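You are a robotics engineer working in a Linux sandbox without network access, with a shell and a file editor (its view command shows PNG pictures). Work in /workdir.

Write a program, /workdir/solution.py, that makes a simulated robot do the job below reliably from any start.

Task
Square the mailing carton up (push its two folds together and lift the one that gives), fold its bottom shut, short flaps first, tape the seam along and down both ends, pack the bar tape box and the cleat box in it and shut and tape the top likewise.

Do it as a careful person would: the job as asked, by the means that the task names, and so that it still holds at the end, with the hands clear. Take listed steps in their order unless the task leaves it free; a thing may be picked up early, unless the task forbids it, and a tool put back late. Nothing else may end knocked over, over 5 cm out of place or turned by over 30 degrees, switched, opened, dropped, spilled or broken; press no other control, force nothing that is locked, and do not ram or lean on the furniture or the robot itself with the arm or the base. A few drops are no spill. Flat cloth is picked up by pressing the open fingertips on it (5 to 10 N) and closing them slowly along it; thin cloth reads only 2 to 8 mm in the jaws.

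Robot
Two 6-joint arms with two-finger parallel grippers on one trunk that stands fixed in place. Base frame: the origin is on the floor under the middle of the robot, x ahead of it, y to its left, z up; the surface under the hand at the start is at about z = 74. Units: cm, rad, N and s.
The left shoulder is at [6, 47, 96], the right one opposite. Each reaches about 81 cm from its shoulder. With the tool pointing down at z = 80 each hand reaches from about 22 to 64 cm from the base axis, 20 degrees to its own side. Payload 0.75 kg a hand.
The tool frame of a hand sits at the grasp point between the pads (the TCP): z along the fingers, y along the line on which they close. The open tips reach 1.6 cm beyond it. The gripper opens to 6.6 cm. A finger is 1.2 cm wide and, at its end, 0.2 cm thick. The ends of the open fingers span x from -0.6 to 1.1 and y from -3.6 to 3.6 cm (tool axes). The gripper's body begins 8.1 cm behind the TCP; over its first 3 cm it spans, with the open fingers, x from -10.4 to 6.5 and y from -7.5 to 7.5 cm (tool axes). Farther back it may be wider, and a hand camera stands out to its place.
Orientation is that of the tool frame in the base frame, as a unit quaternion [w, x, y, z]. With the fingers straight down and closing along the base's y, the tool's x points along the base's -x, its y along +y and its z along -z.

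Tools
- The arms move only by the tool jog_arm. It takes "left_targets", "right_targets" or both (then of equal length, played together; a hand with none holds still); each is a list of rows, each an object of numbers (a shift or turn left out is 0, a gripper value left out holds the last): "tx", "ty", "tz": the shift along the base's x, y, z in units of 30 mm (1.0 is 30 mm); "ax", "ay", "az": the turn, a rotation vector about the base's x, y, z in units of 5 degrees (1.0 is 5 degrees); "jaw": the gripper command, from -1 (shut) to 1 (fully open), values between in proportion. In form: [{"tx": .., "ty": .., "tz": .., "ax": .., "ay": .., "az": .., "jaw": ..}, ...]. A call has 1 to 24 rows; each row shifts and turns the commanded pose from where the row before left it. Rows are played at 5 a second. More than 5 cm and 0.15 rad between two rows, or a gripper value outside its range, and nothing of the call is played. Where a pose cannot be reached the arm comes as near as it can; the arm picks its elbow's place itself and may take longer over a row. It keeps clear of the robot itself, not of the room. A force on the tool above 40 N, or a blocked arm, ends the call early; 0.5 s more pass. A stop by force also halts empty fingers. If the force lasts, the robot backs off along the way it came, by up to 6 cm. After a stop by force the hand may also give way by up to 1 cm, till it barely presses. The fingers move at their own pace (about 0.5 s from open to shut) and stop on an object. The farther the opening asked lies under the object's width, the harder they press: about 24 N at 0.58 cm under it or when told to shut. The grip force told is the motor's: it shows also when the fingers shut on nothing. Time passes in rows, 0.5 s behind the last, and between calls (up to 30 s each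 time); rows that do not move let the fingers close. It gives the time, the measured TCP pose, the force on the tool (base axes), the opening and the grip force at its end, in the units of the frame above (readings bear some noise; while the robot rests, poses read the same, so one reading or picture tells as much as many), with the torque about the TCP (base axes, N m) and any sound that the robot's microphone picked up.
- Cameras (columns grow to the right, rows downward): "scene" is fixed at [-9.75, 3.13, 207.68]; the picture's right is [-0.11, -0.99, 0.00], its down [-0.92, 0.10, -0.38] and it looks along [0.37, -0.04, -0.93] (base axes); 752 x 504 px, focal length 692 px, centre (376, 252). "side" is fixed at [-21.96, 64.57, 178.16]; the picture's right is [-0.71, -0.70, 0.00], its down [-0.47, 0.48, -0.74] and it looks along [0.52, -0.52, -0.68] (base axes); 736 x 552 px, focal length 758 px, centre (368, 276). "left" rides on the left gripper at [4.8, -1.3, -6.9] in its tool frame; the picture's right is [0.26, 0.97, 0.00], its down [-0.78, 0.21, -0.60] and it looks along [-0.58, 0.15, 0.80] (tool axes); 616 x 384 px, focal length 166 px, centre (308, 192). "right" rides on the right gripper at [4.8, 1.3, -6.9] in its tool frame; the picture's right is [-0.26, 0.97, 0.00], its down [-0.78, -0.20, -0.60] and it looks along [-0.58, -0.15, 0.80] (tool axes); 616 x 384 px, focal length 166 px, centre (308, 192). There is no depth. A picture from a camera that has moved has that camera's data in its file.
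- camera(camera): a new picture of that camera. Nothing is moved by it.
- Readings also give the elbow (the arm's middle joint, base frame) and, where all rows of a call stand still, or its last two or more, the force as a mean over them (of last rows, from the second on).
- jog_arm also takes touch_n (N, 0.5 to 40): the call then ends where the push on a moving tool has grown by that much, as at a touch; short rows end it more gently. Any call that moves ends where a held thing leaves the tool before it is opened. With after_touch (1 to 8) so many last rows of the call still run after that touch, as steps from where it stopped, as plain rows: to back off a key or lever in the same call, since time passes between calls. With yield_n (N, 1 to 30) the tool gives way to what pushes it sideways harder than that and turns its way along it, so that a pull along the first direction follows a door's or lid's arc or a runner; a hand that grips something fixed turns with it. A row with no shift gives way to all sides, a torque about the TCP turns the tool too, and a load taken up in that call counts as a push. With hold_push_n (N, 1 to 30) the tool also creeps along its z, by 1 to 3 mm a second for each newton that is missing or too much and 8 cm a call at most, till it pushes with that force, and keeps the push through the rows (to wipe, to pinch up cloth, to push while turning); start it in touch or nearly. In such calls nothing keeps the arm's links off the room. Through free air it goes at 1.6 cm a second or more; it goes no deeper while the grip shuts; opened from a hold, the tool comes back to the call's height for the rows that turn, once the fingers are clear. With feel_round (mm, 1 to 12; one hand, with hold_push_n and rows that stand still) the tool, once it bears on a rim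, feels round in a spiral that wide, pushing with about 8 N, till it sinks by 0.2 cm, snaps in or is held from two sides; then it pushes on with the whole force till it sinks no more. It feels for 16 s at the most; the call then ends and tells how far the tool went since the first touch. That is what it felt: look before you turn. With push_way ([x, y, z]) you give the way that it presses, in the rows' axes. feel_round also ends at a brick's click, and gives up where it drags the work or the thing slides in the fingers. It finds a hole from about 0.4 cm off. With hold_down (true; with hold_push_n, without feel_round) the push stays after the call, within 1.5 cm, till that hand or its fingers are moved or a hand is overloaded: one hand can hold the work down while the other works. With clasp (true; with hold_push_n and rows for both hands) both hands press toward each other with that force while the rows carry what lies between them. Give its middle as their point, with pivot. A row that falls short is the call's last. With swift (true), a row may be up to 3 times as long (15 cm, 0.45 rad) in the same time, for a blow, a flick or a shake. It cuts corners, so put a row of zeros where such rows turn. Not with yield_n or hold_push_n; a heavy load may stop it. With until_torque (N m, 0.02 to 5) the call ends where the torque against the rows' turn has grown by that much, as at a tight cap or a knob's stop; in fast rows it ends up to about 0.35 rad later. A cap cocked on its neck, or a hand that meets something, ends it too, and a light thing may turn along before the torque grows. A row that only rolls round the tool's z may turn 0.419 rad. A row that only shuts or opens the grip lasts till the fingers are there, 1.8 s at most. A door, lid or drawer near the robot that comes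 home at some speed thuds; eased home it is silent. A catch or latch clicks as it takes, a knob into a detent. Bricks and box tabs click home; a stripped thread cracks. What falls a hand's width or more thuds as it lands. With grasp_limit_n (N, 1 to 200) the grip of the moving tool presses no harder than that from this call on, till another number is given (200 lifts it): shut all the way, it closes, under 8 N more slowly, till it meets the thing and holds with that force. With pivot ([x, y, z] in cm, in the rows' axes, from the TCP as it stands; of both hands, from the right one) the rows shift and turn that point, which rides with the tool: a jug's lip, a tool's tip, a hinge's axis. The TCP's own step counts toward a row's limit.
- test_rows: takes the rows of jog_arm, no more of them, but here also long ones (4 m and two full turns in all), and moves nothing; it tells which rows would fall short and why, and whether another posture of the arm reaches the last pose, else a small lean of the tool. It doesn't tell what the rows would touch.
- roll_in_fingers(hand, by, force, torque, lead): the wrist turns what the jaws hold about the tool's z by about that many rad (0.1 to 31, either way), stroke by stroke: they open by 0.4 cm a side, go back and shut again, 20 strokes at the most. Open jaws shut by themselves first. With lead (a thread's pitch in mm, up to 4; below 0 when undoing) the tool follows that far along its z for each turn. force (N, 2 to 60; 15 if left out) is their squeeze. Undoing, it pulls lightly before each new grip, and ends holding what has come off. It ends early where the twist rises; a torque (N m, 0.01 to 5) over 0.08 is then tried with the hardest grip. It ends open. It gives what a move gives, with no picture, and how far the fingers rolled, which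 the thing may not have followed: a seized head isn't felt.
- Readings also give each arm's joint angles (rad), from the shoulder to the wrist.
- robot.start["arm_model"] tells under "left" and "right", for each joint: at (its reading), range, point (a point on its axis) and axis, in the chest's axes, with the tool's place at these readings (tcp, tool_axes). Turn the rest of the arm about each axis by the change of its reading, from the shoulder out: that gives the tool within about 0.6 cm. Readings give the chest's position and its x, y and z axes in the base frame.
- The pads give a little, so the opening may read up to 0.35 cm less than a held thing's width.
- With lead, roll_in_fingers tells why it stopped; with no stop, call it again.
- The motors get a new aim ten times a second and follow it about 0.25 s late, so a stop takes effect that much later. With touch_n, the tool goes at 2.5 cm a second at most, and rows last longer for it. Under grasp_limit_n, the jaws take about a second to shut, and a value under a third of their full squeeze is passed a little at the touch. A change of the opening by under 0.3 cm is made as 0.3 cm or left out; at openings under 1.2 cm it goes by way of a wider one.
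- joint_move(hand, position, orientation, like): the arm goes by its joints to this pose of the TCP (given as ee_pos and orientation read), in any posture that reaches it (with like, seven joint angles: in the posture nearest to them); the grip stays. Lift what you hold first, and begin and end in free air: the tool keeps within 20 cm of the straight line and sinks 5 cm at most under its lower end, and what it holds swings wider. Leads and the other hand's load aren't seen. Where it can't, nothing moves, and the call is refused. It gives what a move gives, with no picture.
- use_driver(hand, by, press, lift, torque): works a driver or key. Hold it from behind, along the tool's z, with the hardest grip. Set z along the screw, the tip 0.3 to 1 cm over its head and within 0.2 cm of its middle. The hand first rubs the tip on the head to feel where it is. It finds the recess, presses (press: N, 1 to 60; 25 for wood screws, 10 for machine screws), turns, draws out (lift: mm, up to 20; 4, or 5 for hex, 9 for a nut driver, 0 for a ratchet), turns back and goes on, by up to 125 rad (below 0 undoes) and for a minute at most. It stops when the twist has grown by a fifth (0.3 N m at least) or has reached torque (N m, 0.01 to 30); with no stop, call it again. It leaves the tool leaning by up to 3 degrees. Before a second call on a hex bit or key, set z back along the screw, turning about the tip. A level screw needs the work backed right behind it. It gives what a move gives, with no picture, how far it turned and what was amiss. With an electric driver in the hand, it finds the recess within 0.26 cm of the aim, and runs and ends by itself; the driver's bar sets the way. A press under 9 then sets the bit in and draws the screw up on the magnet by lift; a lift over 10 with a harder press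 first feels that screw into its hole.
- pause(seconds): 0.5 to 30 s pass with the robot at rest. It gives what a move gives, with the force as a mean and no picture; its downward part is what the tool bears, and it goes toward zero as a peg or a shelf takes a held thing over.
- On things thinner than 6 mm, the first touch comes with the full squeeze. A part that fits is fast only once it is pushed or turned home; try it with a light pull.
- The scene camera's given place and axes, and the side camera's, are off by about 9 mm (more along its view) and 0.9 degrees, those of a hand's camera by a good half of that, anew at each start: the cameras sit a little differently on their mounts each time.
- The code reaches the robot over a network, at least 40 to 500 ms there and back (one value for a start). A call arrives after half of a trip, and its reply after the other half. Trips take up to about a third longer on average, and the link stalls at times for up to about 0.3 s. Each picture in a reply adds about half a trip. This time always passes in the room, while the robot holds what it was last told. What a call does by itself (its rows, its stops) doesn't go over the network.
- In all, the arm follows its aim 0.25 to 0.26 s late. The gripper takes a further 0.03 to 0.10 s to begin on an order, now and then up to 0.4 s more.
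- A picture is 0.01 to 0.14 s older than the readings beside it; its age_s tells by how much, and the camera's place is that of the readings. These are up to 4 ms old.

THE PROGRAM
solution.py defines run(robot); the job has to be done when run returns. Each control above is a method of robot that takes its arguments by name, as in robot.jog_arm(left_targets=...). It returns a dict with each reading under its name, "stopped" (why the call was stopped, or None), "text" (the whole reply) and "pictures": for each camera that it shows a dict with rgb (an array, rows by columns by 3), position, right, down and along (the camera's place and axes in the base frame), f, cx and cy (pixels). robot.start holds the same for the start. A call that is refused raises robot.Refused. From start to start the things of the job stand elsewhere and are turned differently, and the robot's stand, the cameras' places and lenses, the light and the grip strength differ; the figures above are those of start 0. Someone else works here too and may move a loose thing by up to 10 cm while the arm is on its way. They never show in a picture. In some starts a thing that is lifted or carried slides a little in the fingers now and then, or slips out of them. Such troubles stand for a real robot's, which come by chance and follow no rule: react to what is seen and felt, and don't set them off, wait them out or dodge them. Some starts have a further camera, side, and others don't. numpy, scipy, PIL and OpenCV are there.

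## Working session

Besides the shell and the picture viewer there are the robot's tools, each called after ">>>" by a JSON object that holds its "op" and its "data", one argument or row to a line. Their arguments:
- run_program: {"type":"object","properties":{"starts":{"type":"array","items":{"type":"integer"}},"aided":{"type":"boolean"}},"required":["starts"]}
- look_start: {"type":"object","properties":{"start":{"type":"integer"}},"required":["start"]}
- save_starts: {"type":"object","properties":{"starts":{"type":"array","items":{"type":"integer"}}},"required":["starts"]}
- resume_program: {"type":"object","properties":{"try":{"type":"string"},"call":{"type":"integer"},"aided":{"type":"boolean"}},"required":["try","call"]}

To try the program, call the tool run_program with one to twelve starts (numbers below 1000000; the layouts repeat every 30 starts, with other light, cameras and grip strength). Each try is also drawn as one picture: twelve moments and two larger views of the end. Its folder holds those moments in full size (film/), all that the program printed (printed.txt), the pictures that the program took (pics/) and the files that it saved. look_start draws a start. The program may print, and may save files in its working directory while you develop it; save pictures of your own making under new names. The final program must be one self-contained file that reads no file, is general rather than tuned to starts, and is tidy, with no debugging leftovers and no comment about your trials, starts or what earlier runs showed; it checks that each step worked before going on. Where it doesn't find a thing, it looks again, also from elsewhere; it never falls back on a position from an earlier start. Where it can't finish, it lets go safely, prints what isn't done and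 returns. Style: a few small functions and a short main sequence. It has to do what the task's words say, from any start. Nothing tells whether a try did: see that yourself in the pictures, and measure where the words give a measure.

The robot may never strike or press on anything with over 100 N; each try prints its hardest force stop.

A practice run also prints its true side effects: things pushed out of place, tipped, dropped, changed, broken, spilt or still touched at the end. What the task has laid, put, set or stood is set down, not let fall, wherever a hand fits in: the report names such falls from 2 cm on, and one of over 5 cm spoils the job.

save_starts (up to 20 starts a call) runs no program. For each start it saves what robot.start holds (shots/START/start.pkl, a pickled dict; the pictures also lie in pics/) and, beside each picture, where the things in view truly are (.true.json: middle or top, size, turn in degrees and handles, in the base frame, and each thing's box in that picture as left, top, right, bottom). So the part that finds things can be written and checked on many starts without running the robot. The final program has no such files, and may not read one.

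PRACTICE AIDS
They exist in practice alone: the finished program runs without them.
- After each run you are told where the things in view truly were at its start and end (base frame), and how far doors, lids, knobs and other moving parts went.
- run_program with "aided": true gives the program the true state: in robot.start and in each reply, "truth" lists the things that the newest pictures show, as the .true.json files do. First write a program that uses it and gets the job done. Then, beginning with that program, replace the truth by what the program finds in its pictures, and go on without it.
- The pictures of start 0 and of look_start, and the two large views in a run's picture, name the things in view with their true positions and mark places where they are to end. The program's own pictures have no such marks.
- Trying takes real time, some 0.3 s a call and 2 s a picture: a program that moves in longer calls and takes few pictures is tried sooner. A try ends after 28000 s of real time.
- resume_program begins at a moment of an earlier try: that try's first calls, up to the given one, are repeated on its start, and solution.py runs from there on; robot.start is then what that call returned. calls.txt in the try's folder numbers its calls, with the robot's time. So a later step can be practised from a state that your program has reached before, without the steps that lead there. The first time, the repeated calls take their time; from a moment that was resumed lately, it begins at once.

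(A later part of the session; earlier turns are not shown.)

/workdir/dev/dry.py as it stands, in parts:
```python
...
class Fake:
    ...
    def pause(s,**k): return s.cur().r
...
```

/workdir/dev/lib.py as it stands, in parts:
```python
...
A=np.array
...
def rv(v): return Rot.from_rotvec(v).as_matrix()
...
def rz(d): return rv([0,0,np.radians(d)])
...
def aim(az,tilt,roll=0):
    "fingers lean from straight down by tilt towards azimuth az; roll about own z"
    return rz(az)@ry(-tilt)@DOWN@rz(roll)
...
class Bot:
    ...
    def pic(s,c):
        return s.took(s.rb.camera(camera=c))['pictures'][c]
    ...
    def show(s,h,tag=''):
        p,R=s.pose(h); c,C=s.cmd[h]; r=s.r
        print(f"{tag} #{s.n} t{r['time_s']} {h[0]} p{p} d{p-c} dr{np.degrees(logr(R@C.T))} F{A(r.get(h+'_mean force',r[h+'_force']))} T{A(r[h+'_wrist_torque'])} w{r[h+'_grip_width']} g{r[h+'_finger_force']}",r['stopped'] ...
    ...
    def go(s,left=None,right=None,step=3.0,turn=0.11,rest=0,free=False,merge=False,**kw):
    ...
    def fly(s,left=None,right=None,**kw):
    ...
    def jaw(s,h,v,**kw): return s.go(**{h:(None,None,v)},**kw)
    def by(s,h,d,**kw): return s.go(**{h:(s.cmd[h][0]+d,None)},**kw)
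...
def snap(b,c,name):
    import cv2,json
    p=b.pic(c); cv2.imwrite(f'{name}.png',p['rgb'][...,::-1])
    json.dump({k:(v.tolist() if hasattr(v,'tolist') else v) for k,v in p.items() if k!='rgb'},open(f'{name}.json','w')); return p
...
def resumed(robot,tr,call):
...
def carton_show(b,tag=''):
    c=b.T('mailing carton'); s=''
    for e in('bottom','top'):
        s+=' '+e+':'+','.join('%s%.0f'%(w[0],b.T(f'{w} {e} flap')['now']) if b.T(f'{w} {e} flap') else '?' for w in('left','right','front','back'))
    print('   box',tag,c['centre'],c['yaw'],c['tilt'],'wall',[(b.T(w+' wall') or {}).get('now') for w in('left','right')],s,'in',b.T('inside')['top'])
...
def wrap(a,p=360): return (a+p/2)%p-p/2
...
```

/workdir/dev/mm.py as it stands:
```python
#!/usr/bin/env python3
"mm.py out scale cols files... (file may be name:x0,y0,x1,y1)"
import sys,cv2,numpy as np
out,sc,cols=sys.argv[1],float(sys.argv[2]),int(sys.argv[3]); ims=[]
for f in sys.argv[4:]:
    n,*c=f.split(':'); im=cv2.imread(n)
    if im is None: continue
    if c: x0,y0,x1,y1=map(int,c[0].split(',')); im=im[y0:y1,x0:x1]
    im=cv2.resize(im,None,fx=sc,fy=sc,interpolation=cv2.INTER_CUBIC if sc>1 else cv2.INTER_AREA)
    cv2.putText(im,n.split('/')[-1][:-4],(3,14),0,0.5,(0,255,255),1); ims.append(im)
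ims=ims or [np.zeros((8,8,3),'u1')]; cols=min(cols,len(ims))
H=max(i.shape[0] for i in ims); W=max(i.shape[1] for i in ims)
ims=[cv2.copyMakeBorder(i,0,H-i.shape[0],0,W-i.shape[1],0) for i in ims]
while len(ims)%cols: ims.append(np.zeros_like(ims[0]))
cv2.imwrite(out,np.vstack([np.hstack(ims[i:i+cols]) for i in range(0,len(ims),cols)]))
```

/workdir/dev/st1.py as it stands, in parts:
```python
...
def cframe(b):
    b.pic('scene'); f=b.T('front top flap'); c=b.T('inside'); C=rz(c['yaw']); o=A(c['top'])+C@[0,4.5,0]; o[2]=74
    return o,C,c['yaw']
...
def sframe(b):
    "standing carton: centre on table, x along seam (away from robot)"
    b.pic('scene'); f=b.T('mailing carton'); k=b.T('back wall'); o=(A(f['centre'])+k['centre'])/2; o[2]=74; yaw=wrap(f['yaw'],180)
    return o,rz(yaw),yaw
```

>>> {"op": "resume_program", "data": {
  "try": "032_start0",
  "call": 129,
  "aided": true
}}

```text
start 0: the program ran to its end; ended at 286 s after 17 calls; force stops 0; side effects: none; picture: runs/033_start0/film.png
truly, at the start (base frame, cm): mailing carton middle [41.3, -16.9, 74.2], turned -82.0 degrees; bar tape box middle [52.0, 17.0, 76.5], turned -90.0 degrees; mailing carton inside top [36.9, -17.6, 81.3], turned -82.0 degrees; cleat box middle [36.8, 11.1, 75.5], turned -38.0 degrees; mailing carton back wall middle [43.4, -30.7, 75.1], turned to 178.0 degrees (shut 90.0, open 0.0); mailing carton back top flap middle [52.0, -29.5, 75.1], turned to 0.0 degrees (shut 90.0, open 0.0); mailing carton back bottom flap middle [34.9, -32.0, 75.1], turned to 0.0 degrees (shut 90.0, open 0.0); red tape gun middle [47.2, -49.8, 76.9], turned 15.0 degrees; mailing carton front top flap middle [49.9, -15.6, 74.2], turned to 0.0 degrees (shut 90.0,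 open 0.0); mailing carton left wall middle [40.9, -13.9, 74.8], turned to 2.0 degrees (shut 90.0, open 0.0); mailing carton left top flap middle [49.1, -12.7, 74.8], turned to 0.0 degrees (shut 90.0, open 0.0); mailing carton front bottom flap middle [32.8, -18.2, 74.2], turned to 0.0 degrees (shut 90.0, open 0.0); mailing carton left bottom flap middle [32.8, -15.1, 74.8], turned to 0.0 degrees (shut 90.0, open 0.0); derailleur leaflet middle [78.9, -38.0, 87.3], turned -90.0 degrees
truly, at the end (base frame, cm): mailing carton middle [50.1, -2.4, 86.1], turned -175.0 degrees; bar tape box middle [47.1, 36.2, 76.5], turned 1.0 degrees; mailing carton inside top [50.7, -9.5, 90.6], turned -175.0 degrees; cleat box middle [33.3, 36.2, 75.5], turned -1.0 degrees; mailing carton right bottom flap middle [40.8, -10.4, 94.4], turned to 1.4 degrees (shut 90.0, open 0.0); mailing carton right wall middle [40.7, -10.4, 86.1], turned to 91.2 degrees (shut 90.0, open 0.0); mailing carton front bottom flap middle [50.1, -2.4, 94.8], turned to 0.0 degrees (shut 90.0, open 0.0); mailing carton back bottom flap middle [51.6, -16.7, 94.8], turned to -1.4 degrees (shut 90.0, open 0.0); mailing carton back wall middle [51.6, -16.7, 86.1], turned to 88.8 degrees (shut 90.0, open 0.0); mailing carton right top flap middle [40.7, -10.4, 77.9], turned to -0.0 degrees (shut 90.0, open 0.0); mailing carton left bottom flap middle [61.0, -8.7, 94.4], turned to 0.4 degrees (shut 90.0, open 0.0); mailing carton front top flap middle [50.1, -2.4, 77.5], turned to 1.2 degrees (shut 90.0, open 0.0); mailing carton back top flap middle [51.6, -16.6, 77.5], turned to 0.2 degrees (shut 90.0, open 0.0); mailing carton left wall middle [61.0, -8.7, 86.1], turned to 91.2 degrees (shut 90.0, open 0.0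); mailing carton left top flap middle [60.8, -8.7, 77.9], turned to 2.4 degrees (shut 90.0, open 0.0); carton leaflet middle [68.7, 18.7, 87.3], turned -87.0 degrees
truly, parts that move: mailing carton back wall turns from 90 (shut) to 0 (open) degrees: 178 at the start, 45 to 178 on the way, 88.8 at the end; mailing carton back top flap turns from 90 (shut) to 0 (open) degrees: 0 at the start, 0 to 0.2 on the way, 0.2 at the end; mailing carton back bottom flap turns from 90 (shut) to 0 (open) degrees: 0 at the start, -3.3 to 0.7 on the way, -1.4 at the end; mailing carton front top flap turns from 90 (shut) to 0 (open) degrees: 0 at the start, 0 to 1.7 on the way, 1.2 at the end; mailing carton left wall turns from 90 (shut) to 0 (open) degrees: 2 at the start, 2 to 135 on the way, 91.2 at the end; mailing carton left top flap turns from 90 (shut) to 0 (open) degrees: 0 at the start, 0 to 2.6 on the way, 2.4 at the end; mailing carton front bottom flap turns from 90 (shut) to 0 (open) degrees: 0 at the start, 0 to 0 on the way, 0 at the end; mailing carton left bottom flap turns from 90 (shut) to 0 (open) degrees: 0 at the start, 0 to 0.4 on the way, 0.4 at the end
```

```bash
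cd /workdir; d=$(dev/last); cat $d/log.txt | cut -c1-130; python3 dev/mm.py m.png 1.3 3 $d/s0.png:260,70,560,380 $d/s2.png:260,70,560,380 $d/s1.png:260,70,560,380
```

```text
[44.7  -8.95 74.  ] -1.0
 #132 t267.3 r p[31.96 -9.26 98.31] d[-0.23 -0.11  0.26] dr[ 0.4  -0.39 -0.44] F[-0.1 -0.1  3.2] T[-0.11  0.03 -0.02] w0.0 g16.8  
 #133 t270.4 r p[38.36 -9.21 93.07] d[-0.33  0.05  0.22] dr[ 0.63  0.03 -0.15] F[-1.5  0.9  5.2] T[-0.09 -0.03 -0.05] w0.0 g16.5  
   box  [50.1, -2.1, 86.1] -177.0 90 wall [92.9, 92.9]  bottom:l0,r5,f0,b-1 top:l3,r-0,f1,b0 in [50.4, -9.2, 90.6]
 #135 t272.1 r p[38.31 -9.23 92.98] d[-0.38  0.03  0.13] dr[ 0.63  0.03 -0.15] F[-0.61  1.03  4.19] T[-0.07 -0.08 -0.01] w0.0 g16.
   box in [50.1, -2.1, 86.1] -177.0 90 wall [92.9, 92.9]  bottom:l0,r5,f0,b-1 top:l3,r-0,f1,b0 in [50.5, -9.2, 90.6]
   box rel [50.1, -2.2, 86.1] -176.0 90 wall [92.2, 92.2]  bottom:l0,r1,f0,b-1 top:l2,r-0,f1,b0 in [50.5, -9.3, 90.6]
 #139 t277.4 r p[37.83 -9.16 91.22] d[-0.36  0.09  0.17] dr[ 0.52  0.05 -0.26] F[-1.4  1.2  3.2] T[-0.07 -0.04 -0.01] w0.0 g16.4  
   box in [50.1, -2.2, 86.2] -176.0 90 wall [92.2, 92.2]  bottom:l0,r4,f0,b-1 top:l2,r-0,f1,b0 in [50.6, -9.4, 90.6]
   box rel [50.1, -2.4, 86.1] -175.0 90 wall [91.2, 91.2]  bottom:l0,r1,f0,b-1 top:l2,r-0,f1,b0 in [50.7, -9.5, 90.6]
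 #143 t283.1 r p[37.41 -9.4  90.07] d[-0.28 -0.16  0.12] dr[ 0.29  0.03 -0.15] F[0.2 0.8 2.9] T[-0.1   0.02 -0.03] w0.0 g16.9  
   box in [50.1, -2.4, 86.1] -175.0 90 wall [91.2, 91.2]  bottom:l0,r1,f0,b-1 top:l2,r-0,f1,b0 in [50.7, -9.5, 90.6]
   box rel [50.1, -2.4, 86.1] -175.0 90 wall [91.2, 91.2]  bottom:l0,r1,f0,b-1 top:l2,r-0,f1,b0 in [50.7, -9.5, 90.6]
call 146
NO POSTURE right [ 54.69  -9.54 103.55]
STOPPED [ WARN:0@0.028] global loadsave.cpp:275 findDecoder imread_('/workdir/runs/033_start0/s2.png'): can't open/read file: check file path/integrity
[ WARN:0@0.028] global loadsave.cpp:275 findDecoder imread_('/workdir/runs/033_start0/s1.png'): can't open/read file: check file path/integrity
```

View /workdir/m.png

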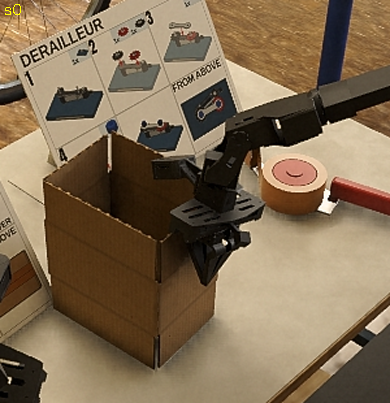

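```bash
cd /workdir
cat > solution.py <<'E'
import sys; sys.path.insert(0,'/workdir/dev')
from st1 import *
@main
def run(robot,B):
    b=resumed(robot,'032',115); B.append(b)
    o,C,yaw=cframe(b); W=lambda X,Y,z:o+C@[X,Y,z]
    R=aim(yaw+90+35,90,-90); p=W(3,-10.7,14.5)
    b.fly(right=[([28,-20,100],aim(yaw+125,60,-90)),(p-R[:,2]*6,R)]); b.go(right=(p,R),step=1.5)
    b.jaw('right',-1,rest=3,grasp_limit_n=200); b.show('right')
    E=W(0,12.05,0); path=[]
    for a in range(10,91,10):
        T=rv(-C[:,0]*np.radians(a)); u=max(0,a-40)/50; Z=rz(-(yaw+90)*u)
        c=E+T@(W(0,0,7.2)-E); c2=c*1; c2[:2]=o[:2]+(A([41,-2])-o[:2])*a/90; c2[2]+=2*u
        path.append((c2+Z@T@(p-W(0,0,7.2)),Z@T@R))
    b.go(right=path,step=2); b.by('right',[0,0,-2],step=0.7); b.show('right'); b.jaw('right',0,rest=2); b.by('right',-b.cmd['right'][1][:,2]*6); b.pic('scene'); carton_show(b); print('call',b.n)
    o,C,yaw=sframe(b); yaw=wrap(yaw-90,180)+90; C=rz(yaw); print(o,yaw)
    if abs(o[2]-74)>1 or b.T('mailing carton')['tilt']<80: o=A([41,-2,74.])
    def P(*L):
        w={}
        for h,s in(('left',1),('right',-1)):
            R=aim(yaw+90+90*s,25,180); w[h]=[(o+C@[s*(10-d),0,17+z]-R[:,2]*1.6,R,-1) for d,z in L]
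        return w
    b.fly(**P((-2.5,11))); b.go(**P((-2.5,5.5))); b.show('right'); b.show('left')
    b.go(**P((3,4.5)),step=1); snap(b,'side','s0'); carton_show(b)
    for d,z in((4,0.3),(3.5,-1.5),(3,-2.6)):
        b.go(**P((d,z)),step=1); b.show('right'); b.show('left'); snap(b,'side','s1'); b.pic('scene'); carton_show(b,'in')
        b.go(**P((1,5.5)),step=1.5); b.pic('scene'); carton_show(b,'rel')
    b.go(**P((-2.5,11))); snap(b,'side','s2'); snap(b,'left','s3'); print('call',b.n)
E
python3 dev/dry.py
```

```text
call 125
[45.1 -0.9 74. ] 88.0
call 143
dry done
```

>>> {"op": "resume_program", "data": {
  "try": "032_start0",
  "call": 115,
  "aided": true
}}

```text
start 0: the program ran to its end; ended at 292 s after 34 calls; force stops 0; side effects: none; picture: runs/034_start0/film.png
truly, at the start (base frame, cm): mailing carton middle [41.3, -16.9, 74.2], turned -82.0 degrees; bar tape box middle [52.0, 17.0, 76.5], turned -90.0 degrees; mailing carton inside top [36.9, -17.6, 81.3], turned -82.0 degrees; cleat box middle [36.8, 11.1, 75.5], turned -38.0 degrees; mailing carton back wall middle [43.4, -30.7, 75.1], turned to 178.0 degrees (shut 90.0, open 0.0); mailing carton back top flap middle [52.0, -29.5, 75.1], turned to 0.0 degrees (shut 90.0, open 0.0); mailing carton back bottom flap middle [34.9, -32.0, 75.1], turned to 0.0 degrees (shut 90.0, open 0.0); red tape gun middle [47.2, -49.8, 76.9], turned 15.0 degrees; mailing carton front top flap middle [49.9, -15.6, 74.2], turned to 0.0 degrees (shut 90.0, open 0.0); mailing carton left wall middle [40.9, -13.9, 74.8], turned to 2.0 degrees (shut 90.0, open 0.0); mailing carton left top flap middle [49.1, -12.7, 74.8], turned to 0.0 degrees (shut 90.0, open 0.0); mailing carton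 front bottom flap middle [32.8, -18.2, 74.2], turned to 0.0 degrees (shut 90.0, open 0.0); mailing carton left bottom flap middle [32.8, -15.1, 74.8], turned to 0.0 degrees (shut 90.0, open 0.0); derailleur leaflet middle [78.9, -38.0, 87.3], turned -90.0 degrees
truly, at the end (base frame, cm): mailing carton middle [33.9, 2.6, 86.1], turned -93.0 degrees; bar tape box middle [47.1, 36.2, 76.5], turned 1.0 degrees; mailing carton inside top [41.1, 2.3, 90.6], turned -93.0 degrees; cleat box middle [33.3, 36.2, 75.5], turned -1.0 degrees; mailing carton left bottom flap middle [41.3, 9.0, 92.4], turned to 63.1 degrees (shut 90.0, open 0.0); mailing carton right bottom flap middle [40.8, -5.1, 92.6], turned to 60.9 degrees (shut 90.0, open 0.0); mailing carton front bottom flap middle [33.9, 2.6, 94.8], turned to -0.3 degrees (shut 90.0, open 0.0); mailing carton back bottom flap middle [48.3, 1.4, 94.8], turned to -1.2 degrees (shut 90.0, open 0.0); mailing carton left wall middle [41.6, 12.2, 86.1], turned to 87.7 degrees (shut 90.0, open 0.0); mailing carton right wall middle [40.6, -8.2, 86.1], turned to 87.7 degrees (shut 90.0, open 0.0); mailing carton back wall middle [48.2, 1.4, 86.1], turned to 92.3 degrees (shut 90.0, open 0.0); mailing carton left top flap middle [41.6, 12.2, 77.9], turned to 0.0 degrees (shut 90.0, open 0.0); mailing carton right top flap middle [40.6, -8.2, 77.9], turned to -0.0 degrees (shut 90.0, open 0.0); mailing carton front top flap middle [33.9, 2.6, 77.5], turned to 0.3 degrees (shut 90.0, open 0.0); mailing carton back top flap middle [48.2, 1.4, 77.5], turned to 1.1 degrees (shut 90.0, open 0.0); carton leaflet middle [68.0, 18.4, 87.3], turned -89.0 degrees
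truly, parts that move: mailing carton back wall turns from 90 (shut) to 0 (open) degrees: 178 at the start, 45 to 178 on the way, 92.3 at the end; mailing carton back top flap turns from 90 (shut) to 0 (open) degrees: 0 at the start, -2 to 1.9 on the way, 1.1 at the end; mailing carton back bottom flap turns from 90 (shut) to 0 (open) degrees: 0 at the start, -1.7 to 0 on the way, -1.2 at the end; mailing carton front top flap turns from 90 (shut) to 0 (open) degrees: 0 at the start, -0.5 to 4.2 on the way, 0.3 at the end; mailing carton left wall turns from 90 (shut) to 0 (open) degrees: 2 at the start, 2 to 135 on the way, 87.7 at the end; mailing carton left top flap turns from 90 (shut) to 0 (open) degrees: 0 at the start, 0 to 0 on the way, 0 at the end; mailing carton front bottom flap turns from 90 (shut) to 0 (open) degrees: 0 at the start, -2.3 to 0 on the way, -0.3 at the end; mailing carton left bottom flap turns from 90 (shut) to 0 (open) degrees: 0 at the start, 0 to 111.4 on the way, 63.1 at the end
```

```bash
cd /workdir; d=$(dev/last); cat $d/log.txt | cut -c1-130; python3 dev/mm.py m.png 1.1 3 $d/s0.png:180,70,560,400 $d/s1.png:180,70,560,400 $d/s2.png:180,70,560,400 $d/s3.png:120,40,500,370
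```

```text
 #120 t248.6 r p[34.3  -3.32 88.31] d[ 0.   -0.04 -0.19] dr[ 0.19  0.17 -0.01] F[-2.13 -5.35  3.59] T[ 0.13 -0.04  0.01] w0.26 g23
 #122 t254.6 r p[48.26 -5.03 96.23] d[-0.04 -0.03 -0.52] dr[ 1.87  0.54 -1.44] F[0.9 0.3 2.5] T[-0.17  0.01  0.01] w0.26 g24.8  
   box  [34.2, 2.2, 86.1] -92.0 90 wall [86.5, 86.5]  bottom:l0,r1,f-0,b-1 top:l0,r-0,f1,b0 in [41.4, 1.9, 90.6]
call 125
[41.35  1.5  74.  ] 88.0
 #129 t268.3 r p[ 40.69 -11.69  98.39] d[-0.2  -0.02  0.44] dr[ 0.09  0.16 -0.62] F[1.  1.4 3.1] T[-0.09  0.01  0.01] w0.0 g17.4  
 #129 t268.3 l p[41.67 14.61 98.  ] d[-0.14 -0.06  0.05] dr[-0.09 -0.11  0.36] F[ 0.5 -0.4  3.1] T[0.07 0.06 0.01] w0.0 g11.6  
   box  [34.2, 2.1, 86.1] -92.0 90 wall [85.9, 85.9]  bottom:l30,r31,f-0,b-1 top:l0,r-0,f2,b0 in [41.3, 1.8, 90.6]
 #132 t272.9 r p[41.17 -5.15 93.76] d[0.05 0.02 1.01] dr[ 1.41 -0.74 -1.15] F[-0.1 -1.1  6.5] T[ 0.03 -0.09 -0.12] w0.0 g16.5  
 #132 t272.9 l p[41.93  8.2  93.95] d[0.35 0.03 1.2 ] dr[-1.34 -1.22  0.87] F[2.3 0.1 9.9] T[0.08 0.05 0.03] w0.0 g12.0  
   box in [33.8, 1.9, 86.1] -92.0 90 wall [86.6, 86.6]  bottom:l74,r71,f-2,b-2 top:l0,r-0,f4,b-2 in [41.0, 1.6, 90.6]
   box rel [33.8, 2.0, 86.1] -92.0 90 wall [86.6, 86.6]  bottom:l38,r36,f-2,b-2 top:l0,r-0,f2,b-0 in [41.0, 1.7, 90.6]
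 #137 t279.1 r p[41.24 -5.96 91.72] d[ 0.14 -0.29  0.77] dr[ 0.83 -0.33 -1.06] F[ 1.2 -0.5  9. ] T[-0.1   0.05 -0.01] w0.0 g16.7  
 #137 t279.1 l p[41.87  9.01 91.85] d[0.27 0.34 0.9 ] dr[-0.75 -0.68  0.74] F[1.3 0.9 8.6] T[0.05 0.08 0.04] w0.0 g11.2  
   box in [34.1, 1.8, 86.1] -92.0 90 wall [87.3, 87.3]  bottom:l111,r99,f-2,b-2 top:l0,r-0,f-0,b2 in [41.2, 1.6, 90.6]
   box rel [33.7, 2.3, 86.1] -93.0 90 wall [87.2, 87.2]  bottom:l60,r52,f-1,b-2 top:l0,r-0,f1,b-0 in [40.9, 1.9, 90.6]
 #142 t285.4 r p[40.76 -5.8  90.95] d[-0.32  0.37  1.1 ] dr[ 1.49 -0.45 -0.58] F[1.5 1.8 9.3] T[ 0.1  -0.1  -0.19] w0.0 g16.3  
 #142 t285.4 l p[41.8   9.11 91.63] d[ 0.18 -0.06  1.78] dr[-1.85 -0.65  0.41] F[ 3.7  1.3 18.2] T[ 0.05  1.12 -0.57] w0.0 g12.1  
   box in [34.0, 2.4, 86.1] -93.0 90 wall [87.8, 87.8]  bottom:l111,r113,f-0,b-1 top:l0,r-0,f-0,b2 in [41.2, 2.0, 90.6]
   box rel [33.9, 2.6, 86.1] -93.0 90 wall [87.7, 87.7]  bottom:l63,r61,f-0,b-1 top:l0,r-0,f0,b1 in [41.1, 2.3, 90.6]
call 149
```

View /workdir/m.png

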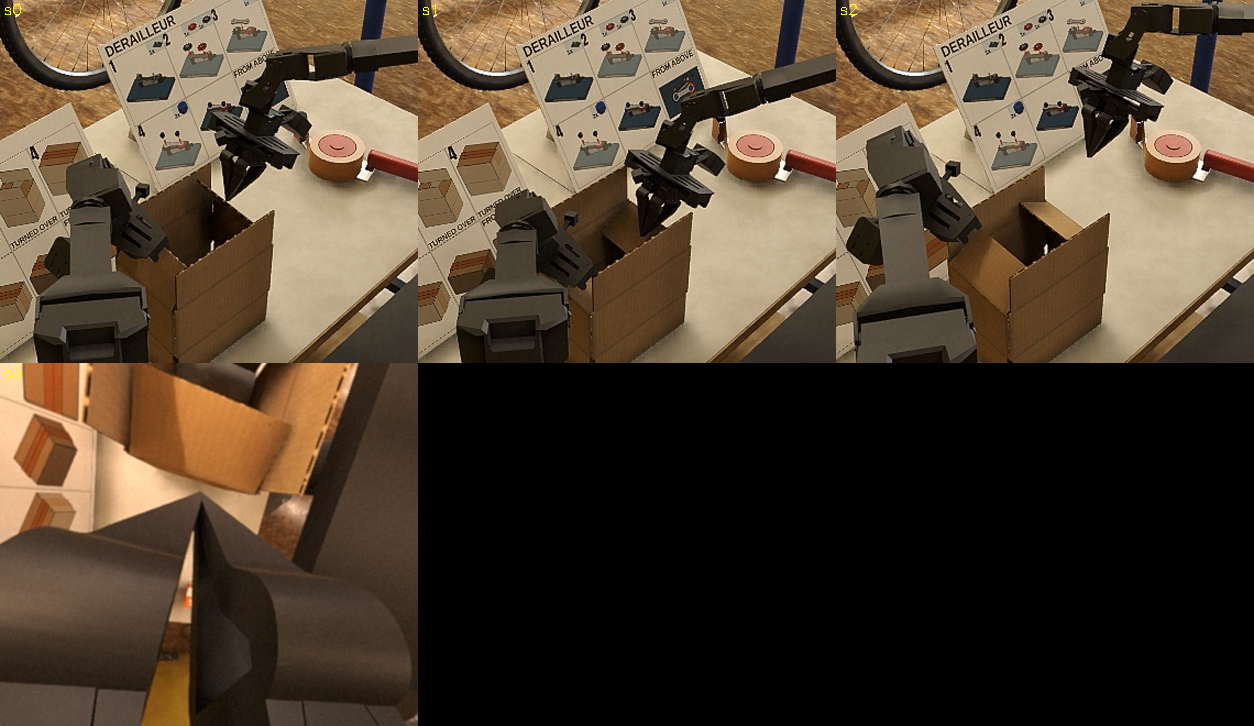

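```bash
cd /workdir
cat > solution.py <<'E'
import sys; sys.path.insert(0,'/workdir/dev')
from st1 import *
@main
def run(robot,B):
    b=resumed(robot,'034',149); B.append(b)
    o,C,yaw=sframe(b); yaw=wrap(yaw-90,180)+90; C=rz(yaw)
    b.fly(left=([36,26,102],aim(-90,50,180)))
    p=o+C@[-4,7.1,22.7]; R=aim(yaw,10,180)
    b.fly(right=[(b.cmd['right'][0]+[0,0,2],None,0),(p+[0,0,5],R,0)]); b.go(right=(p,R),step=1.5); b.jaw('right',-1,rest=3); b.show('right')
    o2=A([42,-8,74]); path=[]
    for u in np.linspace(0,1,7):
        Z=rz((180-yaw)*u); path.append((o+(o2-o)*u+Z@(p-o)+[0,0,1.5],Z@R))
    b.go(right=path,step=2); b.by('right',[0,0,-1.5],step=0.7); b.jaw('right',0,rest=2); b.by('right',[0,0,5])
    o,C,yaw=sframe(b); carton_show(b); print(o,yaw,'call',b.n)
    if abs(yaw)>30: o,C,yaw=o2,rz(0),0
    def P(*L):
        w={}
        for h,s in(('left',1),('right',-1)):
            R=aim(yaw-90*s,50,180); w[h]=[(o+C@[0,s*(7-d),17+z]-R[:,2]*1.6,R,1) for d,z in L]
        return w
    b.fly(**P((-3,11))); b.go(**P((-2.5,5.5))); b.show('right'); b.show('left')
    for i,(d,z) in enumerate(((0.5,5.5),(2,5),(3.5,3.8),(4.5,2),(4.5,-0.3))):
        b.go(**P((d,z)),step=1); b.show('right'); b.show('left'); snap(b,'side','s%d'%i); b.pic('scene'); carton_show(b,'in')
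    print('call',b.n)
E
python3 dev/dry.py
```

```text
[41.05  2.   74.  ] 87.0 call 159
call 171
dry done
```

>>> {"op": "resume_program", "data": {
  "try": "034_start0",
  "call": 149,
  "aided": true
}}

```text
start 0: the program ran to its end; ended at 331 s after 27 calls; force stops 0; side effects: mail carton front bottom is still touched; picture: runs/035_start0/film.png
truly, at the start (base frame, cm): mailing carton middle [41.3, -16.9, 74.2], turned -82.0 degrees; bar tape box middle [52.0, 17.0, 76.5], turned -90.0 degrees; mailing carton inside top [36.9, -17.6, 81.3], turned -82.0 degrees; cleat box middle [36.8, 11.1, 75.5], turned -38.0 degrees; mailing carton back wall middle [43.4, -30.7, 75.1], turned to 178.0 degrees (shut 90.0, open 0.0); mailing carton back top flap middle [52.0, -29.5, 75.1], turned to 0.0 degrees (shut 90.0, open 0.0); mailing carton back bottom flap middle [34.9, -32.0, 75.1], turned to 0.0 degrees (shut 90.0, open 0.0); red tape gun middle [47.2, -49.8, 76.9], turned 15.0 degrees; mailing carton front top flap middle [49.9, -15.6, 74.2], turned to 0.0 degrees (shut 90.0, open 0.0); mailing carton left wall middle [40.9, -13.9, 74.8], turned to 2.0 degrees (shut 90.0, open 0.0); mailing carton left top flap middle [49.1, -12.7, 74.8], turned to 0.0 degrees (shut 90.0, open 0.0); mailing carton front bottom flap middle [32.8, -18.2, 74.2], turned to 0.0 degrees (shut 90.0, open 0.0); mailing carton left bottom flap middle [32.8, -15.1, 74.8], turned to 0.0 degrees (shut 90.0, open 0.0); derailleur leaflet middle [78.9, -38.0, 87.3], turned -90.0 degrees
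truly, at the end (base frame, cm): mailing carton middle [41.4, -14.5, 86.1], turned -2.0 degrees; bar tape box middle [47.1, 36.2, 76.5], turned 1.0 degrees; mailing carton inside top [41.6, -7.3, 90.6], turned -2.0 degrees; cleat box middle [33.3, 36.2, 75.5], turned -1.0 degrees; mailing carton front bottom flap middle [41.4, -14.4, 94.8], turned to 1.5 degrees (shut 90.0, open 0.0); mailing carton back wall middle [42.3, -0.1, 86.1], turned to 92.2 degrees (shut 90.0, open 0.0); mailing carton back bottom flap middle [42.3, -0.2, 94.8], turned to 1.5 degrees (shut 90.0, open 0.0); mailing carton right bottom flap middle [49.0, -7.4, 92.6], turned to 60.9 degrees (shut 90.0, open 0.0); mailing carton right wall middle [52.1, -7.6, 86.1], turned to 87.8 degrees (shut 90.0, open 0.0); mailing carton back top flap middle [42.3, -0.2, 77.5], turned to 1.1 degrees (shut 90.0, open 0.0); mailing carton left bottom flap middle [34.9, -7.2, 92.4], turned to 63.1 degrees (shut 90.0, open 0.0); mailing carton front top flap middle [41.4, -14.4, 77.5], turned to 0.4 degrees (shut 90.0, open 0.0); mailing carton right top flap middle [52.1, -7.6, 77.9], turned to -0.0 degrees (shut 90.0, open 0.0); mailing carton left wall middle [31.7, -7.0, 86.1], turned to 87.8 degrees (shut 90.0, open 0.0); mailing carton left top flap middle [31.7, -7.0, 77.9], turned to 0.0 degrees (shut 90.0, open 0.0); carton leaflet middle [68.0, 18.4, 87.3], turned -89.0 degrees
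truly, parts that move: mailing carton back wall turns from 90 (shut) to 0 (open) degrees: 178 at the start, 90.2 to 178 on the way, 92.2 at the end; mailing carton back top flap turns from 90 (shut) to 0 (open) degrees: 0 at the start, -2 to 1.9 on the way, 1.1 at the end; mailing carton back bottom flap turns from 90 (shut) to 0 (open) degrees: 0 at the start, -1.7 to 5.8 on the way, 1.5 at the end; mailing carton front top flap turns from 90 (shut) to 0 (open) degrees: 0 at the start, -0.5 to 4.2 on the way, 0.4 at the end; mailing carton left wall turns from 90 (shut) to 0 (open) degrees: 2 at the start, 2 to 89.8 on the way, 87.8 at the end; mailing carton left top flap turns from 90 (shut) to 0 (open) degrees: 0 at the start, 0 to 0 on the way, 0 at the end; mailing carton front bottom flap turns from 90 (shut) to 0 (open) degrees: 0 at the start, -2.3 to 6.1 on the way, 1.5 at the end; mailing carton left bottom flap turns from 90 (shut) to 0 (open) degrees: 0 at the start, 0 to 111.4 on the way, 63.1 at the end
```

```bash
cd /workdir; d=$(dev/last); cat $d/log.txt | cut -c1-130; python3 dev/mm.py m.png 1.2 3 $d/s1.png:240,90,580,380 $d/s2.png:240,90,580,380 $d/s4.png:240,90,580,380
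```

```text
 #154 t301.5 r p[33.77 -1.59 96.66] d[ 0.02  0.03 -0.04] dr[ 0.31  0.21 -0.4 ] F[1.08 2.84 3.73] T[-0.2  -0.08 -0.05] w0.26 g24.0 
   box  [41.6, -14.6, 86.1] 0.0 90 wall [86.9, 86.9]  bottom:l63,r61,f-1,b-1 top:l0,r-0,f0,b1 in [41.5, -7.5, 90.6]
[41.9  -7.45 74.  ] 0.0 call 159
 #161 t317.1 r p[ 41.79 -18.16  97.65] d[-0.11  0.02  0.12] dr[ 0.2   0.32 -0.3 ] F[2.  0.  3.8] T[-0.09  0.04  0.05] w6.61 g0.0  
 #161 t317.1 l p[41.82  3.32 97.5 ] d[-0.08  0.04 -0.03] dr[0.24 0.11 0.04] F[ 0.9 -1.6  2.7] T[ 0.06  0.07 -0.04] w6.55 g0.1  
 #162 t318.6 r p[ 42.25 -16.04  97.4 ] d[ 0.35 -0.86 -0.13] dr[ 0.01 -0.1  -0.94] F[-7.3 -9.9  1.1] T[0.16 0.05 0.29] w6.61 g0.0  
 #162 t318.6 l p[42.54  1.1  97.03] d[ 0.64  0.82 -0.5 ] dr[ 0.78 -0.    0.18] F[-8.5 13.   0. ] T[-0.05  0.08 -0.27] w6.55 g0.2  
   box in [42.1, -14.9, 86.1] -1.0 90 wall [89.8, 89.8]  bottom:l63,r61,f6,b6 top:l0,r-0,f0,b1 in [42.2, -7.7, 90.6]
 #165 t321.1 r p[ 43.39 -16.1   96.58] d[ 1.49 -2.42 -0.45] dr[-0.86 -0.65 -2.45] F[ -8.2 -18.8   1.3] T[0.16 0.14 0.6 ] w6.58 g0.
 #165 t321.1 l p[44.26  1.28 96.28] d[ 2.36  2.5  -0.75] dr[ 1.55 -0.45  1.73] F[-8.  21.9  1.3] T[ 0.01  0.22 -0.78] w6.55 g0.0  
   box in [42.2, -14.8, 86.2] -1.0 90 wall [89.8, 89.8]  bottom:l63,r61,f6,b6 top:l0,r-0,f0,b1 in [42.2, -7.7, 90.6]
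 #168 t323.5 r p[ 44.4  -16.3   95.14] d[ 2.5  -4.12 -0.69] dr[-1.95 -0.92 -4.37] F[ -8.  -28.6   2. ] T[-0.06  0.22  0.84] w6.55 
 #168 t323.5 l p[45.93  1.54 94.77] d[ 4.03  4.26 -1.06] dr[ 2.45 -0.88  3.09] F[-8.4 30.6  2.5] T[ 0.04  0.27 -1.12] w6.53 g0.1  
   box in [42.2, -14.8, 86.2] -1.0 90 wall [89.8, 89.8]  bottom:l63,r61,f6,b6 top:l0,r-0,f0,b1 in [42.2, -7.6, 90.6]
 #171 t326.0 r p[ 45.41 -16.36  93.6 ] d[ 3.51 -5.18 -0.43] dr[-1.95 -1.96 -5.21] F[ -2.  -29.3   8.2] T[-0.17  0.17  1.1 ] w6.58 
 #171 t326.0 l p[47.29  1.95 92.61] d[ 5.39  5.67 -1.42] dr[ 3.47 -1.    4.76] F[-9.2 35.1  3.9] T[ 0.28  0.34 -1.27] w6.5 g0.1  
   box in [41.5, -14.6, 86.2] -2.0 90 wall [88.6, 88.6]  bottom:l63,r61,f4,b2 top:l0,r-0,f0,b1 in [41.8, -7.4, 90.6]
 #174 t329.2 r p[ 45.38 -16.63  91.7 ] d[ 3.48 -5.45 -0.03] dr[-1.95 -2.03 -5.42] F[ 1.5 -1.   3.3] T[-0.04  0.05  0.09] w6.61 g0.
 #174 t329.2 l p[47.37  2.28 90.66] d[ 5.47  6.   -1.07] dr[ 3.62 -1.08  4.98] F[ 0.3 -0.3  3.7] T[ 0.02  0.09 -0.09] w6.55 g0.0  
   box in [41.4, -14.5, 86.1] -2.0 90 wall [87.8, 87.8]  bottom:l63,r61,f2,b2 top:l0,r-0,f0,b1 in [41.6, -7.3, 90.6]
call 176
```

View /workdir/m.png

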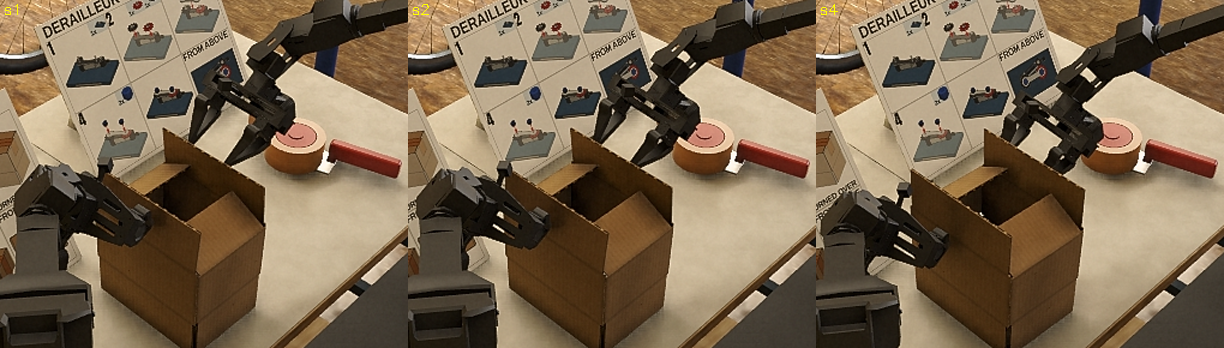

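```bash
cd /workdir
cat > solution.py <<'E'
import sys; sys.path.insert(0,'/workdir/dev')
from st1 import *
@main
def run(robot,B):
    b=resumed(robot,'034',149); B.append(b)
    o,C,yaw=sframe(b); yaw=wrap(yaw-90,180)+90; C=rz(yaw)
    def P(t,*L):
        w={}
        for h,s in(('left',1),('right',-1)):
            R=aim(yaw+90+90*s,t,180); w[h]=[(o+C@[s*(10-d),0,17+z]-R[:,2]*1.6,R,-1) for d,z in L]
        return w
    b.fly(**P(33,(2,5)))
    for t,d,z in((33,3,-3.5),(33,2.2,-3.8),(27,2.2,-4)):
        b.go(**P(t,(3.5,1),(3.5,-1.5),(d,z)),step=1); b.show('right'); b.show('left'); snap(b,'side','s%d'%t); b.pic('scene'); carton_show(b,'in')
        b.go(**P(t,(3,0),(2,4)),step=1.5); b.pic('scene'); carton_show(b,'rel'); print('call',b.n)
    b.go(**P(25,(-2.5,11))); snap(b,'side','s2'); print('call',b.n)
E
python3 dev/dry.py
```

```text
call 155
call 159
call 163
call 164
dry done
```

>>> {"op": "resume_program", "data": {
  "try": "034_start0",
  "call": 149,
  "aided": true
}}

```text
start 0: the program ran to its end; ended at 316 s after 19 calls; force stops 0; side effects: none; picture: runs/036_start0/film.png
truly, at the start (base frame, cm): mailing carton middle [41.3, -16.9, 74.2], turned -82.0 degrees; bar tape box middle [52.0, 17.0, 76.5], turned -90.0 degrees; mailing carton inside top [36.9, -17.6, 81.3], turned -82.0 degrees; cleat box middle [36.8, 11.1, 75.5], turned -38.0 degrees; mailing carton back wall middle [43.4, -30.7, 75.1], turned to 178.0 degrees (shut 90.0, open 0.0); mailing carton back top flap middle [52.0, -29.5, 75.1], turned to 0.0 degrees (shut 90.0, open 0.0); mailing carton back bottom flap middle [34.9, -32.0, 75.1], turned to 0.0 degrees (shut 90.0, open 0.0); red tape gun middle [47.2, -49.8, 76.9], turned 15.0 degrees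; mailing carton front top flap middle [49.9, -15.6, 74.2], turned to 0.0 degrees (shut 90.0, open 0.0); mailing carton left wall middle [40.9, -13.9, 74.8], turned to 2.0 degrees (shut 90.0, open 0.0); mailing carton left top flap middle [49.1, -12.7, 74.8], turned to 0.0 degrees (shut 90.0, open 0.0); mailing carton front bottom flap middle [32.8, -18.2, 74.2], turned to 0.0 degrees (shut 90.0, open 0.0); mailing carton left bottom flap middle [32.8, -15.1, 74.8], turned to 0.0 degrees (shut 90.0, open 0.0); derailleur leaflet middle [78.9, -38.0, 87.3], turned -90.0 degrees
truly, at the end (base frame, cm): mailing carton middle [33.7, 2.6, 86.1], turned -93.0 degrees; bar tape box middle [47.1, 36.2, 76.5], turned 1.0 degrees; mailing carton inside top [40.9, 2.3, 90.6], turned -93.0 degrees; cleat box middle [33.3, 36.2, 75.5], turned -1.0 degrees; mailing carton left bottom flap middle [41.1, 8.6, 91.1], turned to 84.9 degrees (shut 90.0, open 0.0); mailing carton right bottom flap middle [40.7, -4.8, 91.7], turned to 75.5 degrees (shut 90.0, open 0.0); mailing carton front bottom flap middle [33.8, 2.6, 94.8], turned to 1.3 degrees (shut 90.0, open 0.0); mailing carton left wall middle [41.4, 12.2, 86.1], turned to 87.3 degrees (shut 90.0, open 0.0); mailing carton back bottom flap middle [48.1, 1.3, 94.8], turned to -1.5 degrees (shut 90.0, open 0.0); mailing carton right wall middle [40.4, -8.2, 86.1], turned to 87.3 degrees (shut 90.0, open 0.0); mailing carton back wall middle [48.0, 1.3, 86.1], turned to 92.7 degrees (shut 90.0, open 0.0); mailing carton left top flap middle [41.4, 12.2, 77.9], turned to 0.0 degrees (shut 90.0, open 0.0); mailing carton right top flap middle [40.4, -8.2, 77.9], turned to -0.0 degrees (shut 90.0, open 0.0); mailing carton front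 top flap middle [33.8, 2.6, 77.5], turned to 1.3 degrees (shut 90.0, open 0.0); mailing carton back top flap middle [48.0, 1.3, 77.5], turned to 0.4 degrees (shut 90.0, open 0.0); carton leaflet middle [68.0, 18.4, 87.3], turned -89.0 degrees
truly, parts that move: mailing carton back wall turns from 90 (shut) to 0 (open) degrees: 178 at the start, 92.2 to 178 on the way, 92.7 at the end; mailing carton back top flap turns from 90 (shut) to 0 (open) degrees: 0 at the start, 0 to 1.4 on the way, 0.4 at the end; mailing carton back bottom flap turns from 90 (shut) to 0 (open) degrees: 0 at the start, -1.7 to 0 on the way, -1.5 at the end; mailing carton front top flap turns from 90 (shut) to 0 (open) degrees: 0 at the start, -0.1 to 1.3 on the way, 1.3 at the end; mailing carton left wall turns from 90 (shut) to 0 (open) degrees: 2 at the start, 2 to 87.8 on the way, 87.3 at the end; mailing carton left top flap turns from 90 (shut) to 0 (open) degrees: 0 at the start, 0 to 0 on the way, 0 at the end; mailing carton front bottom flap turns from 90 (shut) to 0 (open) degrees: 0 at the start, -0.3 to 3 on the way, 1.3 at the end; mailing carton left bottom flap turns from 90 (shut) to 0 (open) degrees: 0 at the start, 0 to 126.7 on the way, 84.9 at the end
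```

```bash
cd /workdir; d=$(dev/last); cat $d/log.txt | cut -c1-130; python3 dev/mm.py m.png 1.2 3 $d/s33.png:220,90,560,380 $d/s27.png:220,90,560,380 $d/s2.png:220,90,560,380
```

```text
 #152 t297.0 r p[40.18 -5.34 89.71] d[-0.46  0.52  0.87] dr[ 0.97 -0.25  0.06] F[0.6 2.9 7.7] T[-0.07  0.08 -0.02] w0.0 g16.5  
 #152 t297.0 l p[41.98  9.09 91.72] d[ 0.52 -0.77  2.88] dr[-3.62 -0.38  1.96] F[ 3.3 -0.9 26.6] T[ 0.66  1.74 -0.32] w0.0 g12.0  
   box in [33.9, 2.6, 86.1] -93.0 90 wall [87.7, 87.7]  bottom:l105,r125,f3,b-1 top:l0,r-0,f0,b1 in [41.1, 2.2, 90.6]
   box rel [33.9, 2.5, 86.1] -93.0 90 wall [87.8, 87.8]  bottom:l64,r69,f1,b-1 top:l0,r-0,f0,b1 in [41.1, 2.2, 90.6]
call 156
 #157 t303.7 r p[40.24 -5.72 89.88] d[-0.36  0.94  1.34] dr[ 1.71 -0.4   0.19] F[ 3.   6.1 11.7] T[-0.2   0.26  0.01] w0.0 g16.9  
 #157 t303.7 l p[41.17  9.4  90.27] d[-0.33 -1.26  1.73] dr[-2.54 -1.18 -0.35] F[ 2.5 -7.5 13.8] T[ 0.39  0.16 -0.08] w0.0 g12.1  
   box in [34.0, 2.5, 86.1] -93.0 90 wall [87.8, 87.8]  bottom:l127,r125,f1,b-1 top:l0,r-0,f-0,b1 in [41.1, 2.1, 90.6]
   box rel [33.8, 2.6, 86.1] -93.0 90 wall [87.7, 87.7]  bottom:l72,r72,f1,b-1 top:l0,r-0,f1,b0 in [41.0, 2.2, 90.6]
call 161
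 #162 t310.5 r p[40.7  -5.5  90.67] d[0.1  1.01 2.24] dr[ 2.44 -2.5   0.66] F[ 2.8  5.8 14.7] T[-0.34 -0.67 -0.04] w0.0 g16.7  
 #162 t310.5 l p[41.72  9.14 91.82] d[ 0.22 -1.37  3.39] dr[-4.54 -0.92  2.16] F[ 6.1 -6.6 30.9] T[ 1.17  2.13 -0.03] w0.0 g12.0  
   box in [33.8, 2.5, 86.1] -93.0 90 wall [87.7, 87.7]  bottom:l106,r130,f2,b-2 top:l0,r-0,f1,b1 in [41.0, 2.2, 90.6]
   box rel [33.7, 2.6, 86.1] -93.0 90 wall [87.3, 87.3]  bottom:l85,r76,f1,b-2 top:l0,r-0,f1,b0 in [40.9, 2.3, 90.6]
call 166
call 168
```

View /workdir/m.png

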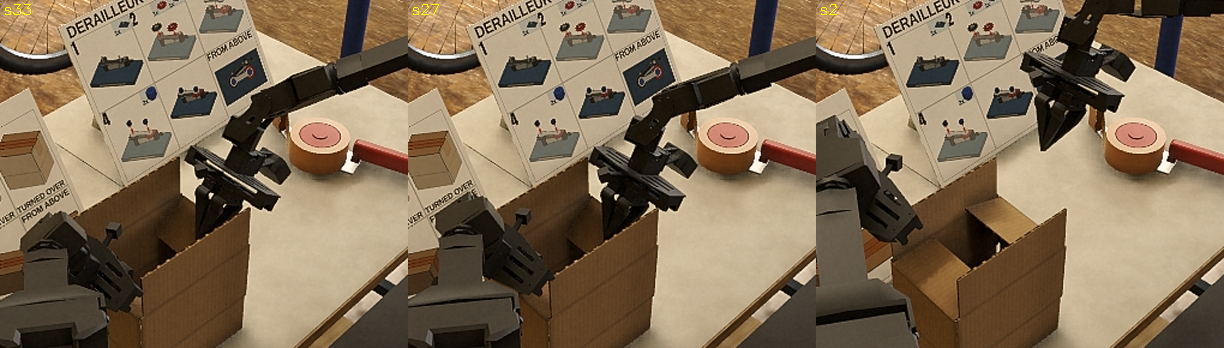

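```bash
cd /workdir; cat > solution.py <<'E'
import sys; sys.path.insert(0,'/workdir/dev')
from st1 import *
@main
def run(robot,B):
    b=resumed(robot,'034',149); B.append(b)
    o,C,yaw=sframe(b); yaw=wrap(yaw-90,180)+90; C=rz(yaw)
    def P(t,*L):
        w={}
        for h,s in(('left',1),('right',-1)):
            R=aim(yaw+90+90*s,t,180); w[h]=[(o+C@[s*(10-d),0,17+z]-R[:,2]*1.6,R,-1) for d,z in L]
        return w
    b.fly(**P(35,(2,5)))
    for t,d,z,w in((35,2.2,-3.8,0.5),(35,2.2,-3.8,10),(35,2.2,-3.8,30)):
        b.go(**P(t,(2.3,1),(2.3,-1.5),(d,z)),step=1); b.pause(w); b.show('right'); b.show('left'); b.pic('scene'); carton_show(b,'in')
        b.go(**P(t,(2.5,0),(2,4)),step=1.5); b.pic('scene'); carton_show(b,'rel'); b.pause(10); b.pic('scene'); carton_show(b,'rel'); print('call',b.n)
    b.go(**P(25,(-2.5,11))); snap(b,'side','s2'); print('call',b.n)
E
python3 dev/dry.py
```

```text
call 158
call 165
call 172
call 173
dry done
```

>>> {"op": "resume_program", "data": {
  "try": "034_start0",
  "call": 149,
  "aided": true
}}

```text
start 0: the program ran to its end; ended at 393 s after 25 calls; force stops 0; side effects: none; picture: runs/037_start0/film.png
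truly, at the start (base frame, cm): mailing carton middle [41.3, -16.9, 74.2], turned -82.0 degrees; bar tape box middle [52.0, 17.0, 76.5], turned -90.0 degrees; mailing carton inside top [36.9, -17.6, 81.3], turned -82.0 degrees; cleat box middle [36.8, 11.1, 75.5], turned -38.0 degrees; mailing carton back wall middle [43.4, -30.7, 75.1], turned to 178.0 degrees (shut 90.0, open 0.0); mailing carton back top flap middle [52.0, -29.5, 75.1], turned to 0.0 degrees (shut 90.0, open 0.0); mailing carton back bottom flap middle [34.9, -32.0, 75.1], turned to 0.0 degrees (shut 90.0, open 0.0); red tape gun middle [47.2, -49.8, 76.9], turned 15.0 degrees; mailing carton front top flap middle [49.9, -15.6, 74.2], turned to 0.0 degrees (shut 90.0, open 0.0); mailing carton left wall middle [40.9, -13.9, 74.8], turned to 2.0 degrees (shut 90.0, open 0.0); mailing carton left top flap middle [49.1, -12.7, 74.8], turned to 0.0 degrees (shut 90.0, open 0.0); mailing carton front bottom flap middle [32.8, -18.2, 74.2], turned to 0.0 degrees (shut 90.0, open 0.0); mailing carton left bottom flap middle [32.8, -15.1, 74.8], turned to 0.0 degrees (shut 90.0, open 0.0); derailleur leaflet middle [78.9, -38.0, 87.3], turned -90.0 degrees
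truly, at the end (base frame, cm): mailing carton middle [33.7, 3.0, 86.1], turned -93.0 degrees; bar tape box middle [47.1, 36.2, 76.5], turned 1.0 degrees; mailing carton inside top [40.9, 2.6, 90.6], turned -93.0 degrees; cleat box middle [33.3, 36.2, 75.5], turned -1.0 degrees; mailing carton left bottom flap middle [41.0, 9.1, 91.8], turned to 74.9 degrees (shut 90.0, open 0.0); mailing carton right bottom flap middle [40.7, -4.5, 91.8], turned to 73.4 degrees (shut 90.0, open 0.0); mailing carton back bottom flap middle [48.1, 1.6, 94.8], turned to -1.2 degrees (shut 90.0, open 0.0); mailing carton front bottom flap middle [33.7, 3.0, 94.8], turned to -0.3 degrees (shut 90.0, open 0.0); mailing carton left wall middle [41.4, 12.5, 86.1], turned to 87.2 degrees (shut 90.0, open 0.0); mailing carton right wall middle [40.4, -7.9, 86.1], turned to 87.2 degrees (shut 90.0, open 0.0); mailing carton back wall middle [48.0, 1.6, 86.1], turned to 92.8 degrees (shut 90.0, open 0.0); mailing carton left top flap middle [41.4, 12.5, 77.9], turned to 0.0 degrees (shut 90.0, open 0.0); mailing carton right top flap middle [40.3, -7.9, 77.9], turned to -0.0 degrees (shut 90.0, open 0.0); mailing carton back top flap middle [48.0, 1.6, 77.5], turned to 0.2 degrees (shut 90.0, open 0.0); mailing carton front top flap middle [33.8, 3.0, 77.5], turned to 1.4 degrees (shut 90.0, open 0.0); carton leaflet middle [68.0, 18.4, 87.3], turned -89.0 degrees
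truly, parts that move: mailing carton back wall turns from 90 (shut) to 0 (open) degrees: 178 at the start, 92.3 to 178 on the way, 92.8 at the end; mailing carton back top flap turns from 90 (shut) to 0 (open) degrees: 0 at the start, -0.1 to 2.4 on the way, 0.2 at the end; mailing carton back bottom flap turns from 90 (shut) to 0 (open) degrees: 0 at the start, -1.2 to 0 on the way, -1.2 at the end; mailing carton front top flap turns from 90 (shut) to 0 (open) degrees: 0 at the start, -0.7 to 1.7 on the way, 1.4 at the end; mailing carton left wall turns from 90 (shut) to 0 (open) degrees: 2 at the start, 2 to 87.7 on the way, 87.2 at the end; mailing carton left top flap turns from 90 (shut) to 0 (open) degrees: 0 at the start, 0 to 0 on the way, 0 at the end; mailing carton front bottom flap turns from 90 (shut) to 0 (open) degrees: 0 at the start, -0.3 to 0 on the way, -0.3 at the end; mailing carton left bottom flap turns from 90 (shut) to 0 (open) degrees: 0 at the start, 0 to 125.3 on the way, 74.9 at the end
```

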